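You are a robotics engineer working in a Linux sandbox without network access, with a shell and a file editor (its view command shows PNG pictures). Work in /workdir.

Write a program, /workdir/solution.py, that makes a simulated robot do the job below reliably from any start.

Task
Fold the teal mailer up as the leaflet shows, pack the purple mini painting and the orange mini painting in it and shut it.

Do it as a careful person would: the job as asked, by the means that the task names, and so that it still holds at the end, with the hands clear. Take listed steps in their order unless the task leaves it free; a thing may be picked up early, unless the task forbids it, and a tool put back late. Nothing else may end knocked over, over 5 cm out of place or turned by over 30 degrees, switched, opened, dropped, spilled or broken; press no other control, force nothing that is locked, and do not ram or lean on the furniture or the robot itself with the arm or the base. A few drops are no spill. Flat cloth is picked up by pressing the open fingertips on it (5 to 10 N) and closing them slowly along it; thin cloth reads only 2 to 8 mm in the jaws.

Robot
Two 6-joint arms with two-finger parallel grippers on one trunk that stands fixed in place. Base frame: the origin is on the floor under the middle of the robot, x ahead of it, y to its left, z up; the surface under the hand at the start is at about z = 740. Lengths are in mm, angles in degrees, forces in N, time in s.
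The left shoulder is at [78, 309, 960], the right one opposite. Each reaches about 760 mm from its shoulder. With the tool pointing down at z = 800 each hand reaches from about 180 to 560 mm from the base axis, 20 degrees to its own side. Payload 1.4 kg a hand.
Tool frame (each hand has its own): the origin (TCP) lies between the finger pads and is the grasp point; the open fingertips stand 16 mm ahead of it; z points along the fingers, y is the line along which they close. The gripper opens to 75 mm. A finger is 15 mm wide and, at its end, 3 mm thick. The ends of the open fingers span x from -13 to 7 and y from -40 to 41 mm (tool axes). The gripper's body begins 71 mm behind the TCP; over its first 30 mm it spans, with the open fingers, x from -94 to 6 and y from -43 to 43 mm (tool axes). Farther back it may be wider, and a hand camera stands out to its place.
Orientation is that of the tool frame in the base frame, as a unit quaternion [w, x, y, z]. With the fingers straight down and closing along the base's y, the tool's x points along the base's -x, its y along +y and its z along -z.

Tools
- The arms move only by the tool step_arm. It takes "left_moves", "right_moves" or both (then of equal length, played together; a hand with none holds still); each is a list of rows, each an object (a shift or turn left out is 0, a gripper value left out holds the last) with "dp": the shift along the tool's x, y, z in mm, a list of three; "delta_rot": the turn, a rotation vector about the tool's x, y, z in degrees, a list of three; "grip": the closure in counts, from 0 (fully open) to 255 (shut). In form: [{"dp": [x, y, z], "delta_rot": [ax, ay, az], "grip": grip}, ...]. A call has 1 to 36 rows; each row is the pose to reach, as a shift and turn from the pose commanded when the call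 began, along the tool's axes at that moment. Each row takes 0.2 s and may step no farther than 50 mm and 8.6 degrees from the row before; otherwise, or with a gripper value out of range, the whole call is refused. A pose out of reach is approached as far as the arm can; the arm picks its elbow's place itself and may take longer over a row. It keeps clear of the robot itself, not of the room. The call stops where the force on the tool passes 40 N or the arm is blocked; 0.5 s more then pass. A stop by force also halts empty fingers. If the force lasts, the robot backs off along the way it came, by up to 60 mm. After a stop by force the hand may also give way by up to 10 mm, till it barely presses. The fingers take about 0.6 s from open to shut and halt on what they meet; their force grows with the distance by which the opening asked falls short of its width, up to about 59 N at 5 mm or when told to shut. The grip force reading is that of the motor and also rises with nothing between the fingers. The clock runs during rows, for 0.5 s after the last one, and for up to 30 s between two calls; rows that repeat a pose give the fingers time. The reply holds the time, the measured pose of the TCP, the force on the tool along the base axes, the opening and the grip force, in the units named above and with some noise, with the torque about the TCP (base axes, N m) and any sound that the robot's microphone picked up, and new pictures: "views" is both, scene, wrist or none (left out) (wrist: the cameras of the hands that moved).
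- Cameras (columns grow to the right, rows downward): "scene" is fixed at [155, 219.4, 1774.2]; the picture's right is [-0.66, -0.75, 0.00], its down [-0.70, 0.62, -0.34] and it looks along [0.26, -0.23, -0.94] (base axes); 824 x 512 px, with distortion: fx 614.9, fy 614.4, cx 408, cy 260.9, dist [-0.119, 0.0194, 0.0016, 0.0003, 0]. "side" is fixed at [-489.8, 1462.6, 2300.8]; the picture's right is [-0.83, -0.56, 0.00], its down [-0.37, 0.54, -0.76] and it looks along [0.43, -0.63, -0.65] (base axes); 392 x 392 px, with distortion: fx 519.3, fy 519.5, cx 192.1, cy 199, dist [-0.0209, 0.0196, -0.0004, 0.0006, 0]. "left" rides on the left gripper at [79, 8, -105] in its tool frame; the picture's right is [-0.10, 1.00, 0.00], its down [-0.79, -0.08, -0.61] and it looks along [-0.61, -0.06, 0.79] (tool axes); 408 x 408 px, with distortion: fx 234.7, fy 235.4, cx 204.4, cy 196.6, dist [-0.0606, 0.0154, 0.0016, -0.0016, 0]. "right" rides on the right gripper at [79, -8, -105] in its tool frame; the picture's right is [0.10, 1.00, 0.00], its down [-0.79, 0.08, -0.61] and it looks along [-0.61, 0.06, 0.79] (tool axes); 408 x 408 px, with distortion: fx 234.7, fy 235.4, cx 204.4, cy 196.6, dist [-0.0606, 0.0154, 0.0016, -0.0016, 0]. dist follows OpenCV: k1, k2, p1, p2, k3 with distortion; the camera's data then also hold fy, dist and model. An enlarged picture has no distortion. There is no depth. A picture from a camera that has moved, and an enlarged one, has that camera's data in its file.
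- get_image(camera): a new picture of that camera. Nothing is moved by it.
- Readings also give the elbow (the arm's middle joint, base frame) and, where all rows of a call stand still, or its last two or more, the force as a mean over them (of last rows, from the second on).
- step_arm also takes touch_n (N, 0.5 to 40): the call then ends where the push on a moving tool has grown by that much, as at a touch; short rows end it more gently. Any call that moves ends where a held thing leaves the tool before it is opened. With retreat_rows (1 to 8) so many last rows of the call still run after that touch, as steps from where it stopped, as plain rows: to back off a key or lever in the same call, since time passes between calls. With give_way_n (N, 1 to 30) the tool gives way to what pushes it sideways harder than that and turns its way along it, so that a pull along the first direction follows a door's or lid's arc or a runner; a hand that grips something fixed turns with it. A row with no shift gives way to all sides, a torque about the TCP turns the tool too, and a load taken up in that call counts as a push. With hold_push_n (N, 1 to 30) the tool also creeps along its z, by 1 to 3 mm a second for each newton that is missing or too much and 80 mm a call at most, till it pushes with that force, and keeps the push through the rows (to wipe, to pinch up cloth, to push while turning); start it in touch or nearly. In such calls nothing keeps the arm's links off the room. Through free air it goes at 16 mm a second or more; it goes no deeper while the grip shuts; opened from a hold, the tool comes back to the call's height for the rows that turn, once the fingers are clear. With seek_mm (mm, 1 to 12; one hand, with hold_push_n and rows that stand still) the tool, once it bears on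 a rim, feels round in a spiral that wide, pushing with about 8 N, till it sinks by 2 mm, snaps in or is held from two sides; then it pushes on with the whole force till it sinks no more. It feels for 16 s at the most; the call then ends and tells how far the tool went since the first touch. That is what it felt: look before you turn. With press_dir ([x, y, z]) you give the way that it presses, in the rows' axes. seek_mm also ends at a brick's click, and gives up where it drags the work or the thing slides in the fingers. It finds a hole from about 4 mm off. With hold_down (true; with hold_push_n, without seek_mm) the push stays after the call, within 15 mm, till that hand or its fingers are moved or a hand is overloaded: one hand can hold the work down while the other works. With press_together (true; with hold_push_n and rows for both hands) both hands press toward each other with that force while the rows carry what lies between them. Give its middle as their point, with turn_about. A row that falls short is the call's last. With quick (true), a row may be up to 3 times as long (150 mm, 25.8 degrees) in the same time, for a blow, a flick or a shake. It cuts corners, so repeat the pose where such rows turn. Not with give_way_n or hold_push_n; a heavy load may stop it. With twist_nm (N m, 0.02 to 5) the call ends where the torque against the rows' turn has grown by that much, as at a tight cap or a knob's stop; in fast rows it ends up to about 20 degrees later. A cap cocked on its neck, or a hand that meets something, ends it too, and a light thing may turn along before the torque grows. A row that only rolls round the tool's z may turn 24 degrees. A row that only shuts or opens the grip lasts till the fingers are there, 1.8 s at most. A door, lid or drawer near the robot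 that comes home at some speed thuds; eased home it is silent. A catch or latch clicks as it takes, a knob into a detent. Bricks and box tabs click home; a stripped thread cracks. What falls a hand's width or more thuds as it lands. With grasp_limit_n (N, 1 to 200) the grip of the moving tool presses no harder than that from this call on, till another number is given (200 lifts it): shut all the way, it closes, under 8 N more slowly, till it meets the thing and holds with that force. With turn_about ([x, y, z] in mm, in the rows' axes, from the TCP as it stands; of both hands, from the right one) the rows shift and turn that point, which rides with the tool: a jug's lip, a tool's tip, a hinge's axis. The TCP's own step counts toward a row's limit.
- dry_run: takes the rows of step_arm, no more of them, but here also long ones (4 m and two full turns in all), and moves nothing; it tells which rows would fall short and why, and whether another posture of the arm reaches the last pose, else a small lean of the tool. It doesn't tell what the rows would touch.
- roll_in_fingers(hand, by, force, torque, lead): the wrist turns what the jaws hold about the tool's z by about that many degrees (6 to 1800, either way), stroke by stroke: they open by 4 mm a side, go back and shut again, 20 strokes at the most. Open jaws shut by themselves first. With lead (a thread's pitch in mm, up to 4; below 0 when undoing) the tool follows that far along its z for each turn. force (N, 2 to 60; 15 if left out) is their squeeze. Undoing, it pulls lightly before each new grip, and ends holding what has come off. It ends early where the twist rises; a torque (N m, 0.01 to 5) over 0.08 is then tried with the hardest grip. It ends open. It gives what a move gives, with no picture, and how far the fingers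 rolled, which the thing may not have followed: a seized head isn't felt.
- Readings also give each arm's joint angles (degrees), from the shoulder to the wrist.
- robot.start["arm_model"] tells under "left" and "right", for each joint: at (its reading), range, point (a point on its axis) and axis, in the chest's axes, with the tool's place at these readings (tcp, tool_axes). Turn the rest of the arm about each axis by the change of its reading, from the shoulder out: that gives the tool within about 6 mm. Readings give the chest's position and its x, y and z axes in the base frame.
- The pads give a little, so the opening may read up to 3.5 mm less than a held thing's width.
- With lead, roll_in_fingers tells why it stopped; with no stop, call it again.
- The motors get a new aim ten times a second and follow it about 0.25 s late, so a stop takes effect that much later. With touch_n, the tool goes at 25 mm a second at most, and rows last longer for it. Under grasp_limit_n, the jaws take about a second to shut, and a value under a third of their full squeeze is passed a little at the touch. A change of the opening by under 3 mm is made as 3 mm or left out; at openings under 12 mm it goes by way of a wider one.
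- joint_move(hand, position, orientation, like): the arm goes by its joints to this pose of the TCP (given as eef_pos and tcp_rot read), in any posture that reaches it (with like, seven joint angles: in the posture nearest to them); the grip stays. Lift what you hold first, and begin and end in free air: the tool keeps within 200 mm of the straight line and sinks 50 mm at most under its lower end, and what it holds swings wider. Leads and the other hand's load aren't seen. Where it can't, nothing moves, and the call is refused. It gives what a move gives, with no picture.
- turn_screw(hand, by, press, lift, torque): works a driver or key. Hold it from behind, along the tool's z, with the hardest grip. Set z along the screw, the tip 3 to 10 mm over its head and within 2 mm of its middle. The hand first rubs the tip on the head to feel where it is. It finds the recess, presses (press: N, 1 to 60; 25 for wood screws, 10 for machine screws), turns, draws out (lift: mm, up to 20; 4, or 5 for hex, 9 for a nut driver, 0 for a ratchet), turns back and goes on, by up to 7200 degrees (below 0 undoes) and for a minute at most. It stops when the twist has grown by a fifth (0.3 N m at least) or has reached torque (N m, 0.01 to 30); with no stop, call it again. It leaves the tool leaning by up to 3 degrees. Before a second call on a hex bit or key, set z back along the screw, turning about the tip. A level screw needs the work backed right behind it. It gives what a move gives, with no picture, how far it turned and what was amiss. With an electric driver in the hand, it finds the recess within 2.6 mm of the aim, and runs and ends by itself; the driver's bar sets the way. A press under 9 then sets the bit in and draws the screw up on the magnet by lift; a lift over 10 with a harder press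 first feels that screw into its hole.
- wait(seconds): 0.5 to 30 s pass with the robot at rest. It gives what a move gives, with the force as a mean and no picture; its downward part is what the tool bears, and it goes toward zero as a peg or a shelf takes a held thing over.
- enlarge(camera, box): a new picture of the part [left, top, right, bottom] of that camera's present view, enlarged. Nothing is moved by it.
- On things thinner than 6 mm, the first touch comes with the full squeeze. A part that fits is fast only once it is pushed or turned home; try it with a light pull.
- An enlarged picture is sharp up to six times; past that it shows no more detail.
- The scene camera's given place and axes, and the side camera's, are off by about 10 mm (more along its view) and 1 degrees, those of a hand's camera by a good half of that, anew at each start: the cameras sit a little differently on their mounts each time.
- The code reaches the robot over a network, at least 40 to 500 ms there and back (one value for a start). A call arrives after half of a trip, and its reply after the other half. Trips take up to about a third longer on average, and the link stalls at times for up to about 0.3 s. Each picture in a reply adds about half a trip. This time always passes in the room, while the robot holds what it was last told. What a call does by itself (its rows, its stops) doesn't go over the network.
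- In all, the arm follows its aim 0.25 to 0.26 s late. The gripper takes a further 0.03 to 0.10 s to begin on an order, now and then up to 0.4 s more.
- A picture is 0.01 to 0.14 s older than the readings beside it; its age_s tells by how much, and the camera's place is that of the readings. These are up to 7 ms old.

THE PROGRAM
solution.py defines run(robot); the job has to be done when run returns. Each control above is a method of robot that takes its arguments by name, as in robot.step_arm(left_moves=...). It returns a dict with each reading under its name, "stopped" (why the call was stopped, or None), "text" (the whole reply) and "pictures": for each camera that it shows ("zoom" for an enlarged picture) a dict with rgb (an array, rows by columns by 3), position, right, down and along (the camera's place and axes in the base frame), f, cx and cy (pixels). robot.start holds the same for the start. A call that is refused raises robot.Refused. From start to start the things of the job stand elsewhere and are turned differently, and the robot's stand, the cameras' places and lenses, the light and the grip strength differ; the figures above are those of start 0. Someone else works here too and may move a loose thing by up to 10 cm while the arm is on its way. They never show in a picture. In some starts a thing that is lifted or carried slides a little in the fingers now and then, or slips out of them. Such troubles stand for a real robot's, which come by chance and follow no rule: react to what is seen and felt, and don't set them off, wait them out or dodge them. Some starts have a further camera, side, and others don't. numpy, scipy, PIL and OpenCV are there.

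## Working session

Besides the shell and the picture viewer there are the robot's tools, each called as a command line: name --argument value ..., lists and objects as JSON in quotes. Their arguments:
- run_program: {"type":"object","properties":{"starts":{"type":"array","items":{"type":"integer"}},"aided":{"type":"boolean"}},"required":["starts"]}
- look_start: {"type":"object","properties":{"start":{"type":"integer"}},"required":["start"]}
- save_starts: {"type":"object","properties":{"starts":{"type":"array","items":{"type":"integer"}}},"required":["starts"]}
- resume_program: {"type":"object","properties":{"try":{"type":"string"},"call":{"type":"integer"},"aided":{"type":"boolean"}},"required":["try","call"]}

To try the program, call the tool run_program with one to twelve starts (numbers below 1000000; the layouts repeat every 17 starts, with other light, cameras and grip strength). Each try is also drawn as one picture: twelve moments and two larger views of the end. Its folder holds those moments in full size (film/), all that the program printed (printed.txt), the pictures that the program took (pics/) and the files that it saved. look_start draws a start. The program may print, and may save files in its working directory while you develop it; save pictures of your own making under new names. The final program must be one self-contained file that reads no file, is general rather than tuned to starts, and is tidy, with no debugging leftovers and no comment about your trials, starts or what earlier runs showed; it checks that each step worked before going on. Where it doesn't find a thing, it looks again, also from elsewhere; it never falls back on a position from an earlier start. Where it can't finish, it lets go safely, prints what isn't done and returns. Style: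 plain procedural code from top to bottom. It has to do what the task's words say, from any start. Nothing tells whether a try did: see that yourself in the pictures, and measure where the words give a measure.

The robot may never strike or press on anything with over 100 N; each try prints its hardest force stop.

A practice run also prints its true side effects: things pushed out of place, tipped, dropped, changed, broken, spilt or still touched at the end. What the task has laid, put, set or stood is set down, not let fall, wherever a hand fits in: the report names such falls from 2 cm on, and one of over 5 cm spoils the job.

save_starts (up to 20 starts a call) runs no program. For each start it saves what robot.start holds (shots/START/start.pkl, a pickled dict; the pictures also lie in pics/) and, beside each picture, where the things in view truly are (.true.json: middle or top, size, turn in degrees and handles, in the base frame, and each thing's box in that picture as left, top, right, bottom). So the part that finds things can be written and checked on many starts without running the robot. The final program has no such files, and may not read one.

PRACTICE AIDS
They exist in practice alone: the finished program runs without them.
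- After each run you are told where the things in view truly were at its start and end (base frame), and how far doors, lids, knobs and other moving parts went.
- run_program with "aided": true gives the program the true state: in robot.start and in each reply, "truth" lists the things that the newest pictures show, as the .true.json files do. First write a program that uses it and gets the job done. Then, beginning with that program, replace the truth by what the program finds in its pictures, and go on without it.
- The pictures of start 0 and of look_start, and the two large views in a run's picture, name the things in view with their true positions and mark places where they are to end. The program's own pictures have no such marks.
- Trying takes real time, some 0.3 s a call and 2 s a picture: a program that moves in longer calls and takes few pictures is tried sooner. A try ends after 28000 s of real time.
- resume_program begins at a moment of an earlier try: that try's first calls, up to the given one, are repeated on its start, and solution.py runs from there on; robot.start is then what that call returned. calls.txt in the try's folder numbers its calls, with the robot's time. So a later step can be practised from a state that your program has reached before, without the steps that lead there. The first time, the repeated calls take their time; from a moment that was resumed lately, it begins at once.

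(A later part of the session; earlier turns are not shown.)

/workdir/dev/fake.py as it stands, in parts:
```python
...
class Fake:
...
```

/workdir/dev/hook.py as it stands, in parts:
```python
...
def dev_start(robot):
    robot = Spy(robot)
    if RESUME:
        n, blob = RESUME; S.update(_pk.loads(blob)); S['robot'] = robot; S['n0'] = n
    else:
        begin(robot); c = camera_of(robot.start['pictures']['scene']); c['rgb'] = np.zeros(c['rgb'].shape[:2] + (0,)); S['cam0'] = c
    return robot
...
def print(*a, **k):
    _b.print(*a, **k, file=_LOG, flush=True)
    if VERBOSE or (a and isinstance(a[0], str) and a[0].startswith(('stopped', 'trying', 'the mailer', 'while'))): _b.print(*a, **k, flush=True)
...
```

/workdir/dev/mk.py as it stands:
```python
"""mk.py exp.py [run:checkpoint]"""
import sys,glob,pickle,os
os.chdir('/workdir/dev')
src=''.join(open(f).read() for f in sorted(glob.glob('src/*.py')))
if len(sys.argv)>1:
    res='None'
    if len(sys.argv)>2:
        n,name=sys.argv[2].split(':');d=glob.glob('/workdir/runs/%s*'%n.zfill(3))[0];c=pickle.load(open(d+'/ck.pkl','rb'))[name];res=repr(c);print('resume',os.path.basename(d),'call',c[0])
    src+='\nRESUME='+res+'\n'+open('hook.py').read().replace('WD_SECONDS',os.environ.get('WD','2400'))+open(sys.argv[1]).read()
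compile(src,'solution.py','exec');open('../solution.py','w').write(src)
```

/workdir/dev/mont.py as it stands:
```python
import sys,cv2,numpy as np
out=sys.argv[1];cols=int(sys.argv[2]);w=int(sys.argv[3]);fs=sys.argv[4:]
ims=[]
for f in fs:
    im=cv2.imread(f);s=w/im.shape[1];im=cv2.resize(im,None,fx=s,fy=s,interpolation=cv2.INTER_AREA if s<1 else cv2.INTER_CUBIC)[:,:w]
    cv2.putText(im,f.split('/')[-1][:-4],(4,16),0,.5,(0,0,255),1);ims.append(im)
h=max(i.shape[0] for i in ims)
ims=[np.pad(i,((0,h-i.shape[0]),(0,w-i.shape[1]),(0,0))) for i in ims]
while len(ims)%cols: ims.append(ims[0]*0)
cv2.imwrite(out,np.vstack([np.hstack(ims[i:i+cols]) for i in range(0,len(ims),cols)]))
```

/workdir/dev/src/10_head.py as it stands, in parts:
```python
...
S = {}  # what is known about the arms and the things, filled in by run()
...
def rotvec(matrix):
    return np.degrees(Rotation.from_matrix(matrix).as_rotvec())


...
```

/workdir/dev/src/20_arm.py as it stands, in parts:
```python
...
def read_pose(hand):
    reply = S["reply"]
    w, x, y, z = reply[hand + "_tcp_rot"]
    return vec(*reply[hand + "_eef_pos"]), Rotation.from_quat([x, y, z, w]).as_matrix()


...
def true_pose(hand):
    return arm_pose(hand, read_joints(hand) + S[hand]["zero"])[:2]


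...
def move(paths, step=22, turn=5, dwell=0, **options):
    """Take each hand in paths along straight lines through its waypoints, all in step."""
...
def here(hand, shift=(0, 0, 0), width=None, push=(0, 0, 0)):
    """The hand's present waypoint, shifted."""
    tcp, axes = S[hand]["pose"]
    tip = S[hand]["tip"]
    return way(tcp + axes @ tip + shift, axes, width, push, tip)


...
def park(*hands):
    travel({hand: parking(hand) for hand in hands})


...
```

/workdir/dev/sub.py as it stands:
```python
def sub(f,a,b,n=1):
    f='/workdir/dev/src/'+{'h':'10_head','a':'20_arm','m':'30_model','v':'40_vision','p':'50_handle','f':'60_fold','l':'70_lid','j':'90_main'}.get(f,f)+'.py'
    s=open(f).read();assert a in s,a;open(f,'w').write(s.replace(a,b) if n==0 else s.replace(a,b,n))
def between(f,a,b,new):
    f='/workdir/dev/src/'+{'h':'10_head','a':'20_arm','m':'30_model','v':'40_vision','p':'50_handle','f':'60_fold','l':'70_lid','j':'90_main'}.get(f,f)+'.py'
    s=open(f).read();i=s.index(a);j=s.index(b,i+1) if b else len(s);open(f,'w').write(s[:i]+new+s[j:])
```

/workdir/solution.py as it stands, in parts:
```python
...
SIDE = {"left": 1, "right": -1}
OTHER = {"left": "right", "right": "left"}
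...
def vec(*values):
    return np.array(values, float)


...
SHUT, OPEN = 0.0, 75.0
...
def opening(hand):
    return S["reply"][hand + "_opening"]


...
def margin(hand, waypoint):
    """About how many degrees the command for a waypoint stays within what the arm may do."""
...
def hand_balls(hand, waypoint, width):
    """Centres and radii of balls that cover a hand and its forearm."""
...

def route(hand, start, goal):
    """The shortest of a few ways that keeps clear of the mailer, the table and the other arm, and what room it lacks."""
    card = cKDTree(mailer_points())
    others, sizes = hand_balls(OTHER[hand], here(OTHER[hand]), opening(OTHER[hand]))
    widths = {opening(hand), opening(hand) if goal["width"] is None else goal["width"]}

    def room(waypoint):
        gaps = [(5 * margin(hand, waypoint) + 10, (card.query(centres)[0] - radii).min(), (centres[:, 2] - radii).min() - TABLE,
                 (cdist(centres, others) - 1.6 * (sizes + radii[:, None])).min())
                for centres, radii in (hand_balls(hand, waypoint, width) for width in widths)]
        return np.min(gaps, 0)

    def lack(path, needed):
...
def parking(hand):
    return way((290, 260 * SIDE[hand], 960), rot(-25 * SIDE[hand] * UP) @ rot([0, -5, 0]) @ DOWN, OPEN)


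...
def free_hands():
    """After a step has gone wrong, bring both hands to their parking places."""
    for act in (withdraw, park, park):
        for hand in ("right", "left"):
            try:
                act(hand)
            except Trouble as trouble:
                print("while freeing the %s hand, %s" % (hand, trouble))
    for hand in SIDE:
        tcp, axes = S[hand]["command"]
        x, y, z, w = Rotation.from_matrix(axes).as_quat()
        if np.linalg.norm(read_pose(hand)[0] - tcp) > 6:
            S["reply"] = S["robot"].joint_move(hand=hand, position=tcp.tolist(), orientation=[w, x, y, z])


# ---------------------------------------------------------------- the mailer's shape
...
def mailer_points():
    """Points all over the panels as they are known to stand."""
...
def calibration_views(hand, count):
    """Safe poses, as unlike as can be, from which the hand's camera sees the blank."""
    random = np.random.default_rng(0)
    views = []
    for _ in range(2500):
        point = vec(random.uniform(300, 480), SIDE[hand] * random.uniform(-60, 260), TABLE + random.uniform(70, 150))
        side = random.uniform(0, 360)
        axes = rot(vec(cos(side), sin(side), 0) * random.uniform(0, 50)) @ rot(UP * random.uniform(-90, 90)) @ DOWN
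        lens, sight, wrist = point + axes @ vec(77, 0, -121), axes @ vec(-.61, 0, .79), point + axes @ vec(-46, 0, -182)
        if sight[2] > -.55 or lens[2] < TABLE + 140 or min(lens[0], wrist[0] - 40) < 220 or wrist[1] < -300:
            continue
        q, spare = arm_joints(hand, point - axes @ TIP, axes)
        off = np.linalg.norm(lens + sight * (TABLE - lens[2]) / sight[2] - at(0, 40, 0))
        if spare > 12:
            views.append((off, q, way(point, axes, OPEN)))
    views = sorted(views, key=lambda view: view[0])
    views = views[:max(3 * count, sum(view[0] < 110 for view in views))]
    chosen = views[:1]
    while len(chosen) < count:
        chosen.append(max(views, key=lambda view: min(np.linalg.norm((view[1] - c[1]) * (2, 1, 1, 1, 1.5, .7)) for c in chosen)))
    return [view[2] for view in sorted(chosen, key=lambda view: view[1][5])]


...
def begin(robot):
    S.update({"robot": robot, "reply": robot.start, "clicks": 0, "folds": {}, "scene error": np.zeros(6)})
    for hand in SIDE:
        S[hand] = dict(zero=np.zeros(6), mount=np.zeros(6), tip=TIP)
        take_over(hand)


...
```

```bash
cd /workdir/runs; sed -n '/^def park/,/^$/p' 029*/solution.py; for d in 071_start0 071_start6; do sed -n 20,36p $d/calls.txt | tr '\n' ';'; echo; done; python3 ../dev/mont.py /tmp/m.png 4 400 071_start0/film/0[1-4]* 071_start6/film/0[1-4]*
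```

```text
def park(*hands):
    travel({hand: way((290, 260 * SIDE[hand], 960), rot(-25 * SIDE[hand] * UP) @ rot([0, -5, 0]) @ DOWN, OPEN) for hand in hands})

20 37.1 s get_image;21 40.0 s step_arm;22 40.2 s get_image;23 42.8 s step_arm;24 46.9 s step_arm;25 47.2 s get_image;26 51.4 s step_arm;27 51.6 s get_image;28 53.9 s step_arm;29 54.1 s get_image;30 56.1 s step_arm;31 57.5 s step_arm;32 58.4 s step_arm;33 59.8 s step_arm;34 61.5 s step_arm;35 65.5 s step_arm;36 66.8 s step_arm;
20 31.3 s get_image;21 33.9 s step_arm;22 33.9 s get_image;23 37.9 s step_arm;24 40.6 s step_arm;25 40.7 s get_image;26 42.6 s step_arm;27 42.7 s get_image;28 45.4 s step_arm;29 45.5 s get_image;30 47.0 s step_arm;31 47.1 s get_image;32 49.5 s step_arm;33 49.5 s get_image;34 52.2 s step_arm;35 52.3 s get_image;36 55.8 s step_arm;
```

View /tmp/m.png

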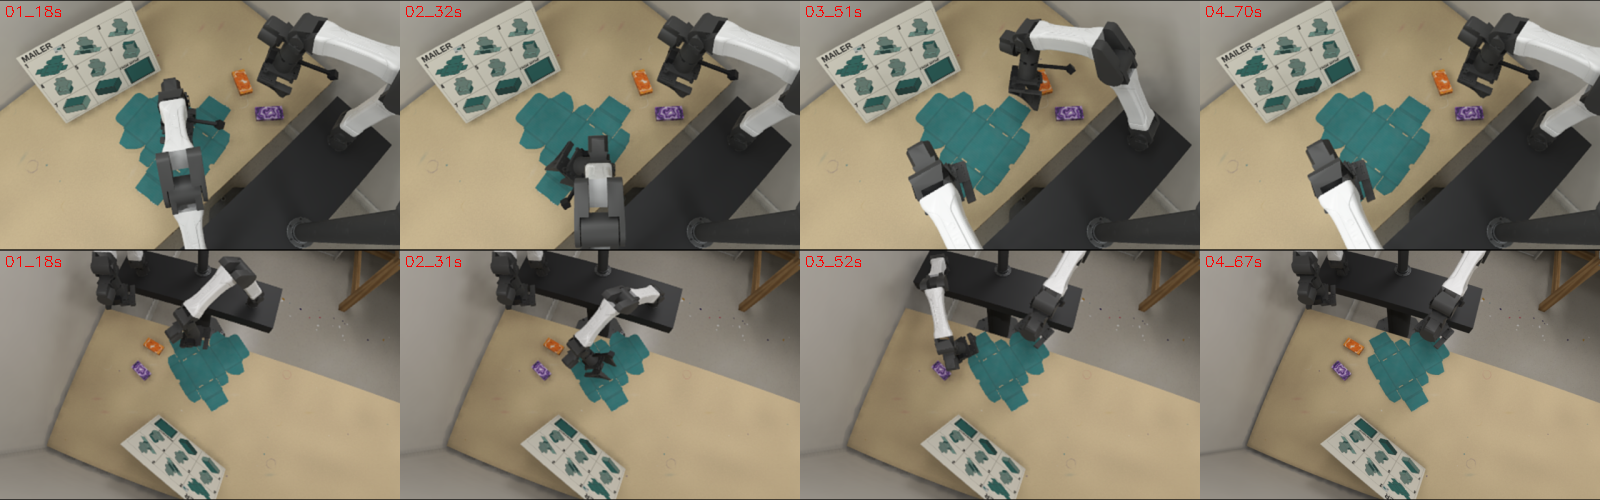

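```bash
cd /workdir/runs; grep -c joint_move 071*/calls.txt; cd ../dev; cat > x2.py <<'EOF'
VERBOSE=True
def run(robot):
    dev_start(robot); R=S['robot']
    park('left','right')
    def show(tag,h='right'): print(tag,'read-command',read_pose(h)[0]-S[h]['command'][0], rotvec(read_pose(h)[1].T@S[h]['command'][1]), 'left', read_pose('left')[0]-S['left']['command'][0])
    show('parked')
    try: move({'right':[here('right',(0,420,0))]})
    except Trouble as e: print(e); print([l for l in S['reply']['text'].split('\n') if 'reach' in l or 'command' in l])
    show('refused')
    park('right'); show('parked again')
    tcp,axes=S['right']['command']; x,y,z,w=Rotation.from_matrix(axes).as_quat()
    goal=tcp+(30,10,-20)
    S['reply']=R.joint_move(hand='right',position=goal.tolist(),orientation=[w,x,y,z]); print([l for l in S['reply']['text'].split('\n') if not l.startswith(('left_','right_','truth'))])
    S['right']['command']=(goal,axes); show('joint')
    for i in range(2):
        S['right']['pose']=true_pose('right'); move({'right':[here('right',(0,0,-60))]}); show('down'); park('right'); show('parked')
    try: move({'right':[here('right',(-160,200,-90))]})
    except Trouble as e: print(e); print([l for l in S['reply']['text'].split('\n') if 'reach' in l or 'command' in l])
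    show('refused'); park('right'); show('parked again')
EOF
python3 mk.py x2.py
```

```text
071_start0/calls.txt:0
071_start2/calls.txt:0
071_start3/calls.txt:1
071_start6/calls.txt:1
```

run_program --starts '[0]' --aided true

```text
start 0: the program ran to its end; ended at 17 s after 9 calls; force stops 0; side effects: none; picture: runs/072_start0/film.png
truly, at the start (base frame, mm): teal mailer middle [412.0, 61.0, 741.0], turned -79.0 degrees; purple mini painting middle [296.0, -256.0, 749.0], turned 50.0 degrees; teal mailer inside top [416.0, 62.0, 743.0], turned -79.0 degrees; orange mini painting middle [457.0, -276.0, 749.0], turned -26.0 degrees; teal mailer right inner wall middle [448.0, -125.0, 741.0], turned to 0.0 degrees (shut 90.0, open 0.0); teal mailer right front ear middle [348.0, -64.0, 741.0], turned to -0.0 degrees (shut 90.0, open 0.0); teal mailer right wall top middle [442.0, -91.0, 741.0], turned to 0.0 degrees (shut 90.0, open 0.0); teal mailer right outer wall middle [435.0, -57.0, 741.0], turned to -0.0 degrees (shut 90.0, open 0.0); teal mailer left inner wall middle [376.0, 246.0, 741.0], turned to 0.0 degrees (shut 90.0, open 0.0); teal mailer right back ear middle [518.0, -30.0, 741.0], turned to 0.0 degrees (shut 90.0, open 0.0); teal mailer front wall middle [326.0, 44.0, 741.0], turned to 0.0 degrees (shut 90.0, open 0.0); teal mailer left wall top middle [382.0, 213.0, 741.0], turned to 0.0 degrees (shut 90.0, open 0.0); teal mailer left outer wall middle [389.0, 179.0, 741.0], turned to -0.0 degrees (shut 90.0, open 0.0); teal mailer back wall middle [498.0, 78.0, 741.0], turned to -0.0 degrees (shut 90.0, open 0.0); teal mailer left back ear middle [476.0, 185.0, 741.0], turned to 0.0 degrees (shut 90.0, open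 0.0); teal mailer right lid wing middle [603.0, -4.0, 741.0], turned to 0.0 degrees (shut 90.0, open 0.0)
truly, at the end (base frame, mm): teal mailer middle [412.0, 61.0, 741.0], turned -79.0 degrees; purple mini painting middle [296.0, -256.0, 749.0], turned 50.0 degrees; teal mailer inside top [416.0, 62.0, 743.0], turned -79.0 degrees; orange mini painting middle [457.0, -276.0, 749.0], turned -26.0 degrees; teal mailer left inner wall middle [376.0, 246.0, 741.0], turned to 0.0 degrees (shut 90.0, open 0.0); teal mailer left wall top middle [382.0, 213.0, 741.0], turned to 0.0 degrees (shut 90.0, open 0.0); teal mailer left front ear middle [306.0, 152.0, 741.0], turned to -0.0 degrees (shut 90.0, open 0.0); teal mailer left outer wall middle [389.0, 179.0, 741.0], turned to -0.0 degrees (shut 90.0, open 0.0); teal mailer left back ear middle [476.0, 185.0, 741.0], turned to 0.0 degrees (shut 90.0, open 0.0); teal mailer right front ear middle [348.0, -64.0, 741.0], turned to -0.0 degrees (shut 90.0, open 0.0); teal mailer right inner wall middle [448.0, -125.0, 741.0], turned to 0.0 degrees (shut 90.0, open 0.0); teal mailer front wall middle [326.0, 44.0, 741.0], turned to 0.0 degrees (shut 90.0, open 0.0); teal mailer right wall top middle [442.0, -91.0, 741.0], turned to 0.0 degrees (shut 90.0, open 0.0); teal mailer right outer wall middle [435.0, -57.0, 741.0], turned to -0.0 degrees (shut 90.0, open 0.0); teal mailer back wall middle [498.0, 78.0, 741.0], turned to -0.0 degrees (shut 90.0, open 0.0); teal mailer left lid wing middle [564.0, 193.0, 741.0], turned to 0.0 degrees (shut 90.0, open 0.0)
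truly, parts that move: teal mailer right inner wall turns from 90 (shut) to 0 (open) degrees: 0 at the start, 0 to 0 on the way, 0 at the end; teal mailer right front ear turns from 90 (shut) to 0 (open) degrees: -0 at the start, -0 to -0 on the way, -0 at the end; teal mailer right wall top turns from 90 (shut) to 0 (open) degrees: 0 at the start, 0 to 0 on the way, 0 at the end; teal mailer right outer wall turns from 90 (shut) to 0 (open) degrees: -0 at the start, -0 to -0 on the way, -0 at the end; teal mailer left inner wall turns from 90 (shut) to 0 (open) degrees: 0 at the start, 0 to 0 on the way, 0 at the end; teal mailer right back ear turns from 90 (shut) to 0 (open) degrees: 0 at the start, 0 to 0 on the way, 0 at the end; teal mailer front wall turns from 90 (shut) to 0 (open) degrees: 0 at the start, 0 to 0 on the way, 0 at the end; teal mailer left wall top turns from 90 (shut) to 0 (open) degrees: 0 at the start, 0 to 0 on the way, 0 at the end
parked read-command [ 2.2 -0.6  0.7] [-0.5 -0.5 -0.3] left [1.8 3.6 0.9]
the right arm can't reach a waypoint
[]
refused read-command [ 2.2 -0.6  0.7] [-0.5 -0.5 -0.3] left [1.8 3.6 0.9]
parked again read-command [ 2.2 -0.6  0.6] [-0.5 -0.6 -0.3] left [1.4 3.6 0.6]
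['clock: 5.1', 'chest position: [-0.1, -0.1, 960.0]', 'chest axes: [[1.0, 0.0, 0.0], [0.0, 1.0, 0.0], [0.0, 0.0, 1.0]]']
joint read-command [-5.8 -4.2 -1. ] [-0.2 -1.3 -0.2] left [1.4 3.6 0.5]
down read-command [0.9 0.2 4.9] [-0.4  0.2 -0.1] left [1.3 3.5 0.5]
parked read-command [ 0.1 -0.  -5.6] [-0.1 -0.8 -0.2] left [1.  3.3 0.3]
down read-command [-0.3  1.   4.6] [-0.5  0.4 -0. ] left [1.  3.2 0.2]
parked read-command [ 0.2  0.7 -6.8] [ 0.6 -0.6 -0.2] left [0.9 3.2 0.2]
refused read-command [-3.  -5.2  0.1] [-0.3 -0.9  0.2] left [0.8 3.1 0.1]
parked again read-command [-0.3 -0.6 -5.4] [-0.5 -0.9 -0. ] left [0.7 3.  0.1]
```

```bash
cd /workdir/dev; rm -f ../solution.py; python3 - <<'EOF'
from sub import *
sub('a','''def route(hand, start, goal):
    """The shortest of a few ways that keeps clear of the mailer, the table and the other arm, and what room it lacks."""
    card = cKDTree(mailer_points())
    others, sizes = hand_balls(OTHER[hand], here(OTHER[hand]), opening(OTHER[hand]))
''','''def arm_gap(own, other):
    """The room between two arms' balls, beyond the berth that the robot keeps."""
    return (cdist(own[0], other[0]) - 1.6 * (own[1][:, None] + other[1])).min()


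def route(hand, start, goal):
    """The shortest of a few ways that keeps clear of the mailer, the table and the other arm, and what room it lacks."""
    card = cKDTree(mailer_points())
    other = hand_balls(OTHER[hand], here(OTHER[hand]), opening(OTHER[hand]))
''')
sub('a','''                 (cdist(centres, others) - 1.6 * (sizes + radii[:, None])).min())''','''                 arm_gap((centres, radii), other))''')
EOF
cat > t3.py <<'EOF'
from fake import *
for pl in ((412,61,-79),(400,217,-26),(306,155,-166),(454,139,49)):
    begin(Fake());S['place']=vec(*pl)
    for h in SIDE:
        o=hand_balls(OTHER[h],parking(OTHER[h]),75)
        vs=calibration_views(h,9)
        print(pl,h,[round(arm_gap(hand_balls(h,v,75),o)) for v in vs],[round(margin(h,v)) for v in vs])
EOF
python3 t3.py; for d in ../runs/071*; do awk '/get_image/{n++} /step_arm/{if(p=="s"&&q=="s"){print n-3; exit}} {q=p; p=($4=="step_arm")?"s":"g"}' $d/calls.txt; done
```

```text
(412, 61, -79) left [213, 274, 136, 247, 35, 164, 359, 246, 188] [30, 15, 30, 24, 24, 37, 35, 29, 17]
(412, 61, -79) right [194, -13, -21, 250, 220, 290, 100, 98, 115] [43, 57, 17, 12, 26, 41, 31, 13, 28]
(400, 217, -26) left [196, 78, 337, 299, 275, 403, 297, 164, 172] [22, 17, 15, 44, 12, 31, 30, 37, 22]
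(400, 217, -26) right [121, 160, 32, 38, -18, 63, 94, -50, 41] [48, 22, 14, 35, 19, 32, 32, 25, 31]
(306, 155, -166) left [160, 243, 337, 91, 318, 191, 359, 196, 324] [18, 16, 15, 15, 47, 23, 35, 31, 13]
(306, 155, -166) right [93, 145, 31, -25, 184, -42, 40, 188, 75] [24, 28, 36, 26, 15, 15, 18, 39, 25]
(454, 139, 49) left [337, 190, 74, 406, 161, 347, 164, 172, 324] [15, 42, 12, 29, 30, 24, 37, 22, 13]
(454, 139, 49) right [165, -13, 32, 38, 168, 63, 118, -18, 132] [40, 57, 14, 35, 32, 32, 13, 13, 37]
12
17
12
15
```

```bash
cd /workdir/dev; rm -f ../solution.py; python3 - <<'EOF' && WD=20000 python3 mk.py x0.py
from sub import *
sub('v','''    views = sorted(views, key=lambda view: view[0])
''','''    parked = hand_balls(OTHER[hand], parking(OTHER[hand]), OPEN)
    views = [view for view in sorted(views, key=lambda view: view[0])[:200] if arm_gap(hand_balls(hand, view[2], OPEN), parked) > 25]
''')
between('a','''    for hand in SIDE:
        tcp, axes = S[hand]["command"]''',None,'''    for hand in SIDE:
        tcp, axes = S[hand]["command"]
        x, y, z, w = Rotation.from_matrix(axes).as_quat()
        S["reply"] = S["robot"].joint_move(hand=hand, position=tcp.tolist(), orientation=[w, x, y, z])


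''')
EOF
```

```text
(no output)
```

run_program --starts '[0,2,3,6]' --aided true

```text
start 0: the program ran to its end; ended at 970 s after 542 calls; force stops 0; side effects: none; picture: runs/073_start0/film.png
truly, at the start (base frame, mm): teal mailer middle [412.0, 61.0, 741.0], turned -79.0 degrees; purple mini painting middle [296.0, -256.0, 749.0], turned 50.0 degrees; teal mailer inside top [416.0, 62.0, 743.0], turned -79.0 degrees; orange mini painting middle [457.0, -276.0, 749.0], turned -26.0 degrees; teal mailer right inner wall middle [448.0, -125.0, 741.0], turned to 0.0 degrees (shut 90.0, open 0.0); teal mailer right front ear middle [348.0, -64.0, 741.0], turned to -0.0 degrees (shut 90.0, open 0.0); teal mailer right wall top middle [442.0, -91.0, 741.0], turned to 0.0 degrees (shut 90.0, open 0.0); teal mailer right outer wall middle [435.0, -57.0, 741.0], turned to -0.0 degrees (shut 90.0, open 0.0); teal mailer left inner wall middle [376.0, 246.0, 741.0], turned to 0.0 degrees (shut 90.0, open 0.0); teal mailer right back ear middle [518.0, -30.0, 741.0], turned to 0.0 degrees (shut 90.0, open 0.0); teal mailer front wall middle [326.0, 44.0, 741.0], turned to 0.0 degrees (shut 90.0, open 0.0); teal mailer left wall top middle [382.0, 213.0, 741.0], turned to 0.0 degrees (shut 90.0, open 0.0); teal mailer left outer wall middle [389.0, 179.0, 741.0], turned to -0.0 degrees (shut 90.0, open 0.0); teal mailer back wall middle [498.0, 78.0, 741.0], turned to -0.0 degrees (shut 90.0, open 0.0); teal mailer left back ear middle [476.0, 185.0, 741.0], turned to 0.0 degrees (shut 90.0, open 0.0); teal mailer right lid wing middle [603.0, -4.0, 741.0], turned to 0.0 degrees (shut 90.0, open 0.0)
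truly, at the end (base frame, mm): teal mailer middle [403.0, 20.0, 742.0], turned -90.0 degrees; purple mini painting middle [287.0, -335.0, 749.0], turned 0.0 degrees; teal mailer inside top [407.0, 20.0, 743.0], turned -90.0 degrees; orange mini painting middle [518.0, -334.0, 749.0], turned 0.0 degrees; teal mailer left front ear middle [326.0, 130.0, 764.0], turned to -0.2 degrees (shut 90.0, open 0.0); teal mailer left lid wing middle [480.0, 121.0, 858.0], turned to 0.0 degrees (shut 90.0, open 0.0); teal mailer left inner wall middle [402.0, 210.0, 742.0], turned to -0.0 degrees (shut 90.0, open 0.0); teal mailer right front ear middle [328.0, -90.0, 764.0], turned to 1.3 degrees (shut 90.0, open 0.0); teal mailer right inner wall middle [405.0, -169.0, 743.0], turned to 1.3 degrees (shut 90.0, open 0.0); teal mailer left wall top middle [402.0, 175.0, 742.0], turned to 1.3 degrees (shut 90.0, open 0.0); teal mailer right lid wing middle [481.0, -79.0, 858.0], turned to 1.5 degrees (shut 90.0, open 0.0); teal mailer left outer wall middle [403.0, 140.0, 742.0], turned to -0.0 degrees (shut 90.0, open 0.0); teal mailer right wall top middle [404.0, -134.0, 742.0], turned to 1.3 degrees (shut 90.0, open 0.0); teal mailer left back ear middle [465.0, 131.0, 771.0], turned to -1.1 degrees (shut 90.0, open 0.0); teal mailer right outer wall middle [404.0, -100.0, 741.0], turned to 0.0 degrees (shut 90.0, open 0.0); teal mailer tuck flap middle [494.0, 21.0, 939.0], turned to -0.8 degrees (shut 90.0, open 0.0)
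truly, parts that move: teal mailer right inner wall turns from 90 (shut) to 0 (open) degrees: 0 at the start, 0 to 1.3 on the way, 1.3 at the end; teal mailer right front ear turns from 90 (shut) to 0 (open) degrees: -0 at the start, -0 to 11.9 on the way, 1.3 at the end; teal mailer right wall top turns from 90 (shut) to 0 (open) degrees: 0 at the start, 0 to 1.3 on the way, 1.3 at the end; teal mailer right outer wall turns from 90 (shut) to 0 (open) degrees: -0 at the start, -8.5 to 0.3 on the way, 0 at the end; teal mailer left inner wall turns from 90 (shut) to 0 (open) degrees: 0 at the start, 0 to 0 on the way, -0 at the end; teal mailer right back ear turns from 90 (shut) to 0 (open) degrees: 0 at the start, -4.1 to 43.6 on the way, 3.8 at the end; teal mailer front wall turns from 90 (shut) to 0 (open) degrees: 0 at the start, 0 to 102.1 on the way, 47.7 at the end; teal mailer left wall top turns from 90 (shut) to 0 (open) degrees: 0 at the start, 0 to 1.9 on the way, 1.3 at the end
trying again, as the blank could not be slid into place
trying again, as the blank could not be slid into place
trying again, as the right arm can't reach a waypoint
trying again, as the right arm can't reach a waypoint
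the mailer is folded, packed and shut

start 2: the program ran to its end; ended at 473 s after 275 calls; force stops 0; side effects: none; picture: runs/073_start2/film.png
truly, at the start (base frame, mm): teal mailer middle [400.0, 217.0, 741.0], turned -26.0 degrees; purple mini painting middle [333.0, -202.0, 749.0], turned -55.0 degrees; teal mailer inside top [402.0, 220.0, 743.0], turned -26.0 degrees; orange mini painting middle [576.0, -34.0, 749.0], turned 76.0 degrees; teal mailer left outer wall middle [292.0, 269.0, 741.0], turned to -0.0 degrees (shut 90.0, open 0.0); teal mailer left wall top middle [261.0, 284.0, 741.0], turned to -0.0 degrees (shut 90.0, open 0.0); teal mailer left front ear middle [264.0, 187.0, 741.0], turned to -0.0 degrees (shut 90.0, open 0.0); teal mailer left inner wall middle [230.0, 299.0, 741.0], turned to -0.0 degrees (shut 90.0, open 0.0); teal mailer left back ear middle [339.0, 343.0, 741.0], turned to 0.0 degrees (shut 90.0, open 0.0); teal mailer front wall middle [362.0, 138.0, 741.0], turned to 0.0 degrees (shut 90.0, open 0.0); teal mailer back wall middle [439.0, 296.0, 741.0], turned to -0.0 degrees (shut 90.0, open 0.0); teal mailer left lid wing middle [386.0, 418.0, 741.0], turned to 0.0 degrees (shut 90.0, open 0.0); teal mailer lid middle [476.0, 374.0, 741.0], turned to -0.0 degrees (shut 90.0, open 0.0); teal mailer right outer wall middle [509.0, 165.0, 741.0], turned to -0.0 degrees (shut 90.0, open 0.0); teal mailer right front ear middle [462.0, 91.0, 741.0], turned to -0.0 degrees (shut 90.0, open 0.0); teal mailer right back ear middle [537.0, 247.0, 741.0], turned to 0.0 degrees (shut 90.0, open 0.0)
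truly, at the end (base frame, mm): teal mailer middle [297.0, 28.0, 741.0], turned -87.0 degrees; purple mini painting middle [297.0, -330.0, 749.0], turned 1.0 degrees; teal mailer inside top [301.0, 28.0, 743.0], turned -87.0 degrees; orange mini painting middle [507.0, -326.0, 749.0], turned 0.0 degrees; teal mailer left inner wall middle [286.0, 217.0, 742.0], turned to -0.0 degrees (shut 90.0, open 0.0); teal mailer left lid wing middle [425.0, 136.0, 831.0], turned to 0.0 degrees (shut 90.0, open 0.0); teal mailer left wall top middle [288.0, 183.0, 742.0], turned to 0.1 degrees (shut 90.0, open 0.0); teal mailer right inner wall middle [308.0, -161.0, 742.0], turned to -0.0 degrees (shut 90.0, open 0.0); teal mailer left back ear middle [367.0, 142.0, 764.0], turned to 0.1 degrees (shut 90.0, open 0.0); teal mailer left outer wall middle [290.0, 148.0, 742.0], turned to 0.1 degrees (shut 90.0, open 0.0); teal mailer right wall top middle [306.0, -127.0, 742.0], turned to 0.4 degrees (shut 90.0, open 0.0); teal mailer right lid wing middle [436.0, -64.0, 832.0], turned to 1.2 degrees (shut 90.0, open 0.0); teal mailer left front ear middle [204.0, 133.0, 742.0], turned to 0.2 degrees (shut 90.0, open 0.0); teal mailer right back ear middle [370.0, -74.0, 773.0], turned to 31.3 degrees (shut 90.0, open 0.0); teal mailer right outer wall middle [304.0, -92.0, 741.0], turned to -0.0 degrees (shut 90.0, open 0.0); teal mailer right front ear middle [217.0, -87.0, 742.0], turned to 0.3 degrees (shut 90.0, open 0.0)
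truly, parts that move: teal mailer left outer wall turns from 90 (shut) to 0 (open) degrees: -0 at the start, -0 to 0.1 on the way, 0.1 at the end; teal mailer left wall top turns from 90 (shut) to 0 (open) degrees: -0 at the start, -0 to 0.1 on the way, 0.1 at the end; teal mailer left front ear turns from 90 (shut) to 0 (open) degrees: -0 at the start, -0 to 0.2 on the way, 0.2 at the end; teal mailer left inner wall turns from 90 (shut) to 0 (open) degrees: -0 at the start, -0 to -0 on the way, -0 at the end; teal mailer left back ear turns from 90 (shut) to 0 (open) degrees: 0 at the start, 0 to 0.1 on the way, 0.1 at the end; teal mailer front wall turns from 90 (shut) to 0 (open) degrees: 0 at the start, 0 to 0 on the way, 0 at the end; teal mailer back wall turns from 90 (shut) to 0 (open) degrees: -0 at the start, -0 to 95.2 on the way, 49 at the end; teal mailer left lid wing turns from 90 (shut) to 0 (open) degrees: 0 at the start, 0 to 0 on the way, 0 at the end
trying again, as no corners of the blank can be reached
trying again, as no corners of the blank can be reached
stopped, as no corners of the blank can be reached

start 3: the program ran to its end; ended at 181 s after 147 calls; force stops 0; side effects: none; picture: runs/073_start3/film.png
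truly, at the start (base frame, mm): teal mailer middle [306.0, 155.0, 741.0], turned -166.0 degrees; purple mini painting middle [208.0, -163.0, 749.0], turned -17.0 degrees; teal mailer inside top [307.0, 152.0, 743.0], turned -166.0 degrees; orange mini painting middle [463.0, -170.0, 749.0], turned 66.0 degrees; teal mailer back wall middle [328.0, 70.0, 741.0], turned to -0.0 degrees (shut 90.0, open 0.0); teal mailer tuck flap middle [370.0, -94.0, 741.0], turned to -0.0 degrees (shut 90.0, open 0.0); teal mailer right lid wing middle [252.0, -39.0, 741.0], turned to 0.0 degrees (shut 90.0, open 0.0); teal mailer front wall middle [284.0, 240.0, 741.0], turned to 0.0 degrees (shut 90.0, open 0.0); teal mailer lid middle [349.0, -14.0, 741.0], turned to -0.0 degrees (shut 90.0, open 0.0); teal mailer left outer wall middle [422.0, 185.0, 741.0], turned to -0.0 degrees (shut 90.0, open 0.0); teal mailer right outer wall middle [190.0, 126.0, 741.0], turned to -0.0 degrees (shut 90.0, open 0.0); teal mailer left back ear middle [434.0, 99.0, 741.0], turned to 0.0 degrees (shut 90.0, open 0.0); teal mailer right back ear middle [221.0, 44.0, 741.0], turned to 0.0 degrees (shut 90.0, open 0.0); teal mailer left wall top middle [456.0, 194.0, 741.0], turned to 0.0 degrees (shut 90.0, open 0.0); teal mailer left front ear middle [391.0, 267.0, 741.0], turned to -0.0 degrees (shut 90.0, open 0.0); teal mailer right front ear middle [178.0, 212.0, 741.0], turned to -0.0 degrees (shut 90.0, open 0.0)
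truly, at the end (base frame, mm): teal mailer middle [306.0, 155.0, 741.0], turned -166.0 degrees; purple mini painting middle [208.0, -163.0, 749.0], turned -17.0 degrees; teal mailer inside top [307.0, 152.0, 743.0], turned -166.0 degrees; orange mini painting middle [463.0, -170.0, 749.0], turned 66.0 degrees; teal mailer front wall middle [284.0, 240.0, 741.0], turned to 0.0 degrees (shut 90.0, open 0.0); teal mailer left front ear middle [391.0, 267.0, 741.0], turned to -0.0 degrees (shut 90.0, open 0.0); teal mailer right front ear middle [178.0, 212.0, 741.0], turned to -0.0 degrees (shut 90.0, open 0.0); teal mailer left outer wall middle [422.0, 185.0, 741.0], turned to -0.0 degrees (shut 90.0, open 0.0); teal mailer left wall top middle [456.0, 194.0, 741.0], turned to 0.0 degrees (shut 90.0, open 0.0); teal mailer right outer wall middle [190.0, 126.0, 741.0], turned to -0.0 degrees (shut 90.0, open 0.0); teal mailer back wall middle [328.0, 70.0, 741.0], turned to -0.0 degrees (shut 90.0, open 0.0); teal mailer tuck flap middle [370.0, -94.0, 741.0], turned to -0.0 degrees (shut 90.0, open 0.0); teal mailer left inner wall middle [489.0, 202.0, 741.0], turned to 0.0 degrees (shut 90.0, open 0.0); teal mailer right wall top middle [156.0, 117.0, 741.0], turned to -0.0 degrees (shut 90.0, open 0.0); teal mailer left back ear middle [434.0, 99.0, 741.0], turned to 0.0 degrees (shut 90.0, open 0.0); teal mailer right back ear middle [221.0, 44.0, 741.0], turned to 0.0 degrees (shut 90.0, open 0.0)
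truly, parts that move: teal mailer back wall turns from 90 (shut) to 0 (open) degrees: -0 at the start, -0 to -0 on the way, -0 at the end; teal mailer tuck flap turns from 90 (shut) to 0 (open) degrees: -0 at the start, -0 to -0 on the way, -0 at the end; teal mailer right lid wing turns from 90 (shut) to 0 (open) degrees: 0 at the start, 0 to 0 on the way, 0 at the end; teal mailer front wall turns from 90 (shut) to 0 (open) degrees: 0 at the start, 0 to 0 on the way, 0 at the end; teal mailer lid turns from 90 (shut) to 0 (open) degrees: -0 at the start, -0 to -0 on the way, -0 at the end; teal mailer left outer wall turns from 90 (shut) to 0 (open) degrees: -0 at the start, -0 to -0 on the way, -0 at the end; teal mailer right outer wall turns from 90 (shut) to 0 (open) degrees: -0 at the start, -0 to -0 on the way, -0 at the end; teal mailer left back ear turns from 90 (shut) to 0 (open) degrees: 0 at the start, 0 to 0 on the way, 0 at the end
trying again, as the purple painting could not be gripped
trying again, as the purple painting could not be gripped
stopped, as the purple painting could not be gripped

start 6: the program ran to its end; ended at 794 s after 498 calls; force stops 0; side effects: none; picture: runs/073_start6/film.png
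truly, at the start (base frame, mm): teal mailer middle [454.0, 139.0, 741.0], turned 49.0 degrees; purple mini painting middle [551.0, -137.0, 749.0], turned 64.0 degrees; teal mailer inside top [451.0, 141.0, 743.0], turned 49.0 degrees; orange mini painting middle [407.0, -123.0, 749.0], turned 76.0 degrees; teal mailer left inner wall middle [330.0, -4.0, 741.0], turned to 0.0 degrees (shut 90.0, open 0.0); teal mailer left wall top middle [352.0, 22.0, 741.0], turned to 0.0 degrees (shut 90.0, open 0.0); teal mailer left back ear middle [317.0, 113.0, 741.0], turned to 0.0 degrees (shut 90.0, open 0.0); teal mailer left lid wing middle [257.0, 178.0, 741.0], turned to 0.0 degrees (shut 90.0, open 0.0); teal mailer left front ear middle [447.0, -1.0, 741.0], turned to -0.0 degrees (shut 90.0, open 0.0); teal mailer left outer wall middle [375.0, 48.0, 741.0], turned to -0.0 degrees (shut 90.0, open 0.0); teal mailer back wall middle [388.0, 197.0, 741.0], turned to -0.0 degrees (shut 90.0, open 0.0); teal mailer lid middle [323.0, 253.0, 741.0], turned to -0.0 degrees (shut 90.0, open 0.0); teal mailer tuck flap middle [260.0, 308.0, 741.0], turned to -0.0 degrees (shut 90.0, open 0.0); teal mailer right lid wing middle [388.0, 329.0, 741.0], turned to 0.0 degrees (shut 90.0, open 0.0); teal mailer right back ear middle [461.0, 279.0, 741.0], turned to 0.0 degrees (shut 90.0, open 0.0); teal mailer front wall middle [520.0, 81.0, 741.0], turned to 0.0 degrees (shut 90.0, open 0.0)
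truly, at the end (base frame, mm): teal mailer middle [409.0, 24.0, 742.0], turned -88.0 degrees; purple mini painting middle [332.0, -333.0, 749.0], turned 0.0 degrees; teal mailer inside top [413.0, 24.0, 743.0], turned -88.0 degrees; orange mini painting middle [523.0, -330.0, 749.0], turned 0.0 degrees; teal mailer left front ear middle [326.0, 131.0, 762.0], turned to 0.0 degrees (shut 90.0, open 0.0); teal mailer left inner wall middle [402.0, 213.0, 742.0], turned to 0.0 degrees (shut 90.0, open 0.0); teal mailer left wall top middle [403.0, 179.0, 742.0], turned to 0.5 degrees (shut 90.0, open 0.0); teal mailer right front ear middle [338.0, -88.0, 766.0], turned to 12.4 degrees (shut 90.0, open 0.0); teal mailer right inner wall middle [416.0, -165.0, 742.0], turned to 0.1 degrees (shut 90.0, open 0.0); teal mailer left outer wall middle [405.0, 144.0, 742.0], turned to -0.0 degrees (shut 90.0, open 0.0); teal mailer right wall top middle [415.0, -130.0, 742.0], turned to 0.3 degrees (shut 90.0, open 0.0); teal mailer right outer wall middle [414.0, -96.0, 742.0], turned to 0.1 degrees (shut 90.0, open 0.0); teal mailer left back ear middle [483.0, 137.0, 763.0], turned to 0.1 degrees (shut 90.0, open 0.0); teal mailer left lid wing middle [546.0, 130.0, 824.0], turned to 0.0 degrees (shut 90.0, open 0.0); teal mailer front wall middle [330.0, 21.0, 763.0], turned to 42.7 degrees (shut 90.0, open 0.0); teal mailer right back ear middle [483.0, -80.0, 771.0], turned to 26.3 degrees (shut 90.0, open 0.0)
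truly, parts that move: teal mailer left inner wall turns from 90 (shut) to 0 (open) degrees: 0 at the start, 0 to 0 on the way, 0 at the end; teal mailer left wall top turns from 90 (shut) to 0 (open) degrees: 0 at the start, 0 to 0.5 on the way, 0.5 at the end; teal mailer left back ear turns from 90 (shut) to 0 (open) degrees: 0 at the start, 0 to 0.1 on the way, 0.1 at the end; teal mailer left lid wing turns from 90 (shut) to 0 (open) degrees: 0 at the start, 0 to 0 on the way, 0 at the end; teal mailer left front ear turns from 90 (shut) to 0 (open) degrees: -0 at the start, -0 to 0.4 on the way, 0 at the end; teal mailer left outer wall turns from 90 (shut) to 0 (open) degrees: -0 at the start, -0.1 to 0.4 on the way, -0 at the end; teal mailer back wall turns from 90 (shut) to 0 (open) degrees: -0 at the start, -0.8 to 96.1 on the way, 44.4 at the end; teal mailer lid turns from 90 (shut) to 0 (open) degrees: -0 at the start, -2.9 to 0.8 on the way, -0.1 at the end
trying again, as the blank could not be slid into place
trying again, as the blank could not be slid into place
trying again, as the blank could not be slid into place
trying again, as the right arm can't reach a waypoint
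trying again, as the right arm can't reach a waypoint
stopped, as the right arm can't reach a waypoint
```

```bash
cd /workdir/runs; for d in 073*; do echo $d; grep -h "=====\|trying\|stopped\|>>\|LACK" $d/log.txt | cut -c1-200; done
```

```text
073_start0
===== finding the mailer real 55 cpu 10 {'near': np.float64(215.0), 'far': np.float64(735.0), 'right': np.float64(-600.0)}
===== laying the purple painting aside real 75 cpu 10 
===== laying the orange painting aside real 95 cpu 11 
===== laying the blank out real 132 cpu 13 
===== lifting the back wall real 332 cpu 15 
trying again, as the blank could not be slid into place
trying again, as the blank could not be slid into place
===== folding the front wall up real 653 cpu 23 
trying again, as the right arm can't reach a waypoint
trying again, as the right arm can't reach a waypoint
===== folding the back wall up real 762 cpu 24 
073_start2
===== finding the mailer real 51 cpu 11 {'near': np.float64(225.0), 'far': np.float64(590.0), 'right': np.float64(-440.0)}
===== laying the purple painting aside real 72 cpu 11 
===== laying the orange painting aside real 100 cpu 12 
===== laying the blank out real 168 cpu 14 
===== lifting the back wall real 355 cpu 17 
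trying again, as no corners of the blank can be reached
trying again, as no corners of the blank can be reached
stopped, as no corners of the blank can be reached
073_start3
===== finding the mailer real 56 cpu 11 {'near': np.float64(90.0), 'far': np.float64(615.0), 'right': np.float64(-475.0)}
trying again, as the purple painting could not be gripped
trying again, as the purple painting could not be gripped
stopped, as the purple painting could not be gripped
073_start6
===== finding the mailer real 52 cpu 11 {'near': np.float64(255.0), 'far': np.float64(775.0), 'right': np.float64(-485.0)}
===== laying the purple painting aside real 69 cpu 11 
===== laying the orange painting aside real 84 cpu 11 
trying again, as the blank could not be slid into place
===== laying the blank out real 162 cpu 17 
===== lifting the back wall real 339 cpu 19 
trying again, as the blank could not be slid into place
trying again, as the blank could not be slid into place
===== folding the front wall up real 574 cpu 26 
trying again, as the right arm can't reach a waypoint
trying again, as the right arm can't reach a waypoint
stopped, as the right arm can't reach a waypoint
```

```bash
cd /workdir/runs; cut -c1-230 073_start0/log.txt | sed 's/\[[0-9]*:F[^]]*\]/./g' | head -120
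```

```text
== ck s0 46 t78
===== finding the mailer real 55 cpu 10 {'near': np.float64(215.0), 'far': np.float64(735.0), 'right': np.float64(-600.0)}
== ck s1 70 t106
===== laying the purple painting aside real 75 cpu 10 
== ck s2 97 t136
===== laying the orange painting aside real 95 cpu 11 
== ck s3 122 t173
===== laying the blank out real 132 cpu 13 
  see [352.   22.  -90.7] {}
  T180 seen box [354.0, 20.0, 742.0] -91.0 0 
   t208 r [82.7 80.2  2.7] e[ 2.  -0.4 -0.3] o48.6/6.5
   t222 r [82.2 79.1  3.5] e[ 1.6 -1.5  0.5] o47.8/8.1
  T222 pinch box [355.0, 22.0, 742.0] -90.0 0 RBE=37
  see [351.7  23.4 -90.2] {'right back ear': -1}
  T237 seen box [355.0, 22.0, 742.0] -90.0 0 RBE=8
   t265 r [81.5 81.9  2.8] e[ 0.   0.2 -0.2] o52.5/10.4
   t279 r [82.  81.   3.2] e[ 0.5 -0.7  0.2] o48.1/11.4
  T279 pinch box [355.0, 23.0, 742.0] -90.0 0 RBE=44
  see [352.7  24.3 -89.8] {'right back ear': 17}
  T294 seen box [355.0, 23.0, 742.0] -90.0 0 RBE=17
   t310 r [94.2 92.5 15.2] e[-3.5  0.5  5.7] o2.6/19.5
  T310 grip box [353.0, 37.0, 743.0] -89.0 0 RBE=30
   t322 r [97.6 64.4 36.6] e[-0.2 -5.9  1.5] o2.6/20.4
  T322 held box [351.0, 37.0, 741.0] -91.0 0 BW=50 RBE=30
  T329 rest box [352.0, 37.0, 741.0] -89.0 0 BW=23 RBE=23
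  see [351.2  37.3 -89.1] {'back': 24, 'right back ear': 23}
  T334 seen box [352.0, 37.0, 741.0] -89.0 0 BW=23 RBE=23
   t361 r [71.9 98.3  6.4] e[-1.1  0.1  1.2] o74.9/0.0
  T361 in box [352.0, 37.0, 741.0] -89.0 0 BW=23 RBE=23
............   t382 r [75.6 56
  T382 held box [352.0, 37.0, 742.0] -89.0 0 BW=96 RBE=23 RLW=-6
  T392 rest box [352.0, 37.0, 741.0] -89.0 0 BW=50 RBE=23
  see [350.4  38.3 -89.4] {'back': 51, 'right back ear': 23}
  T402 seen box [352.0, 37.0, 741.0] -89.0 0 BW=50 RBE=23
== ck s4 220 t402
===== lifting the back wall real 332 cpu 15 
  see [350.3  37.7 -89.3] {'back': 51}
  T404 seen box [352.0, 37.0, 741.0] -89.0 0 BW=50 RBE=23
trying again, as the blank could not be slid into place
  see [366.5  32.7 -82.5] {'back': 48}
  T505 seen box [369.0, 32.0, 742.0] -82.0 0 BW=48 RBE=23
trying again, as the blank could not be slid into place
  see [395.4  19.5 -91.6] {'back': 46}
  T610 seen box [398.0, 19.0, 742.0] -92.0 0 BW=46 RBE=23
   t636 r [ 72.2 -52.4   3.5] e[-0.7  0.7  0.5] o58.5/8.4
   t656 r [ 74.  -51.6   4. ] e[1.1 1.5 1. ] o58.2/7.8
  T656 pinch box [402.0, 20.0, 742.0] -91.0 0 BW=46 FW=43 RBE=23
  see [399.   20.3 -91. ] {'front': -4, 'back': 46}
  T668 seen box [402.0, 20.0, 741.0] -91.0 0 BW=46 FW=17 RBE=23
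   t712 r [ 71.8 -52.6   3.5] e[-1.2 -0.4  0.5] o59.8/8.2
   t732 r [ 72.4 -52.8   2.6] e[-0.6 -0.6 -0.4] o54.6/11.2
  T732 pinch box [403.0, 19.0, 742.0] -90.0 0 BW=46 FW=64 RBE=23
  see [401.2  20.  -89.9] {'front': 35, 'back': 46}
  T743 seen box [403.0, 19.0, 741.0] -90.0 0 BW=46 FW=36 RBE=23
   t772 r [  69.8 -106.3    9.2] e[ 1.2 -7.  -6.1] o74.6/0.4
  T772 in box [404.0, 19.0, 741.0] -90.0 0 BW=46 FW=35 RBE=23 RFE=12
............[99:F3.5 e-4,7,8
  T803 held box [405.0, 19.0, 741.0] -89.0 0 BW=46 FW=48 RBE=23
  T813 rest box [405.0, 19.0, 741.0] -89.0 0 BW=46 FW=48 RBE=23
  see [403.1  20.4 -89.3] {'front': 89, 'back': 46}
  T828 seen box [405.0, 19.0, 741.0] -89.0 0 BW=46 FW=48 RBE=23
== ck s5 473 t828
===== folding the front wall up real 653 cpu 23 
  see [403.1  20.9 -89.3] {'back': 46, 'right back ear': 22}
  T830 seen box [405.0, 19.0, 741.0] -89.0 0 BW=46 FW=48 RBE=23
trying again, as the right arm can't reach a waypoint
  see [402.   20.9 -89.4] {'back': 46, 'right back ear': 22}
  T864 seen box [405.0, 20.0, 742.0] -89.0 0 BW=46 FW=48 RBE=23
trying again, as the right arm can't reach a waypoint
  see [402.1  22.2 -89.5] {'back': 46, 'right back ear': 22}
  T902 seen box [404.0, 21.0, 742.0] -89.0 0 BW=46 FW=48 RBE=23
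   t921 r [101.4 136.4  49.6] e[-2.6 -3.3 -4.1] o0.0/45.3
  T921 in box [404.0, 21.0, 742.0] -89.0 0 BW=46 FW=48 RBE=23
...........   t947 r [ 56.9 -25.7  72.3] 
  T947 held box [404.0, 20.0, 742.0] -90.0 0 BW=138 FW=48 LBE=-4 L=9 RBE=-4
  T957 rest box [403.0, 20.0, 742.0] -90.0 0 BW=79 FW=48 RBE=4
  see [401.7  22.2 -89.7] {'back': 80, 'right back ear': 2}
  T966 seen box [403.0, 20.0, 742.0] -90.0 0 BW=79 FW=48 RBE=4
== ck s6 541 t966
===== folding the back wall up real 762 cpu 24 
the mailer is folded, packed and shut
```

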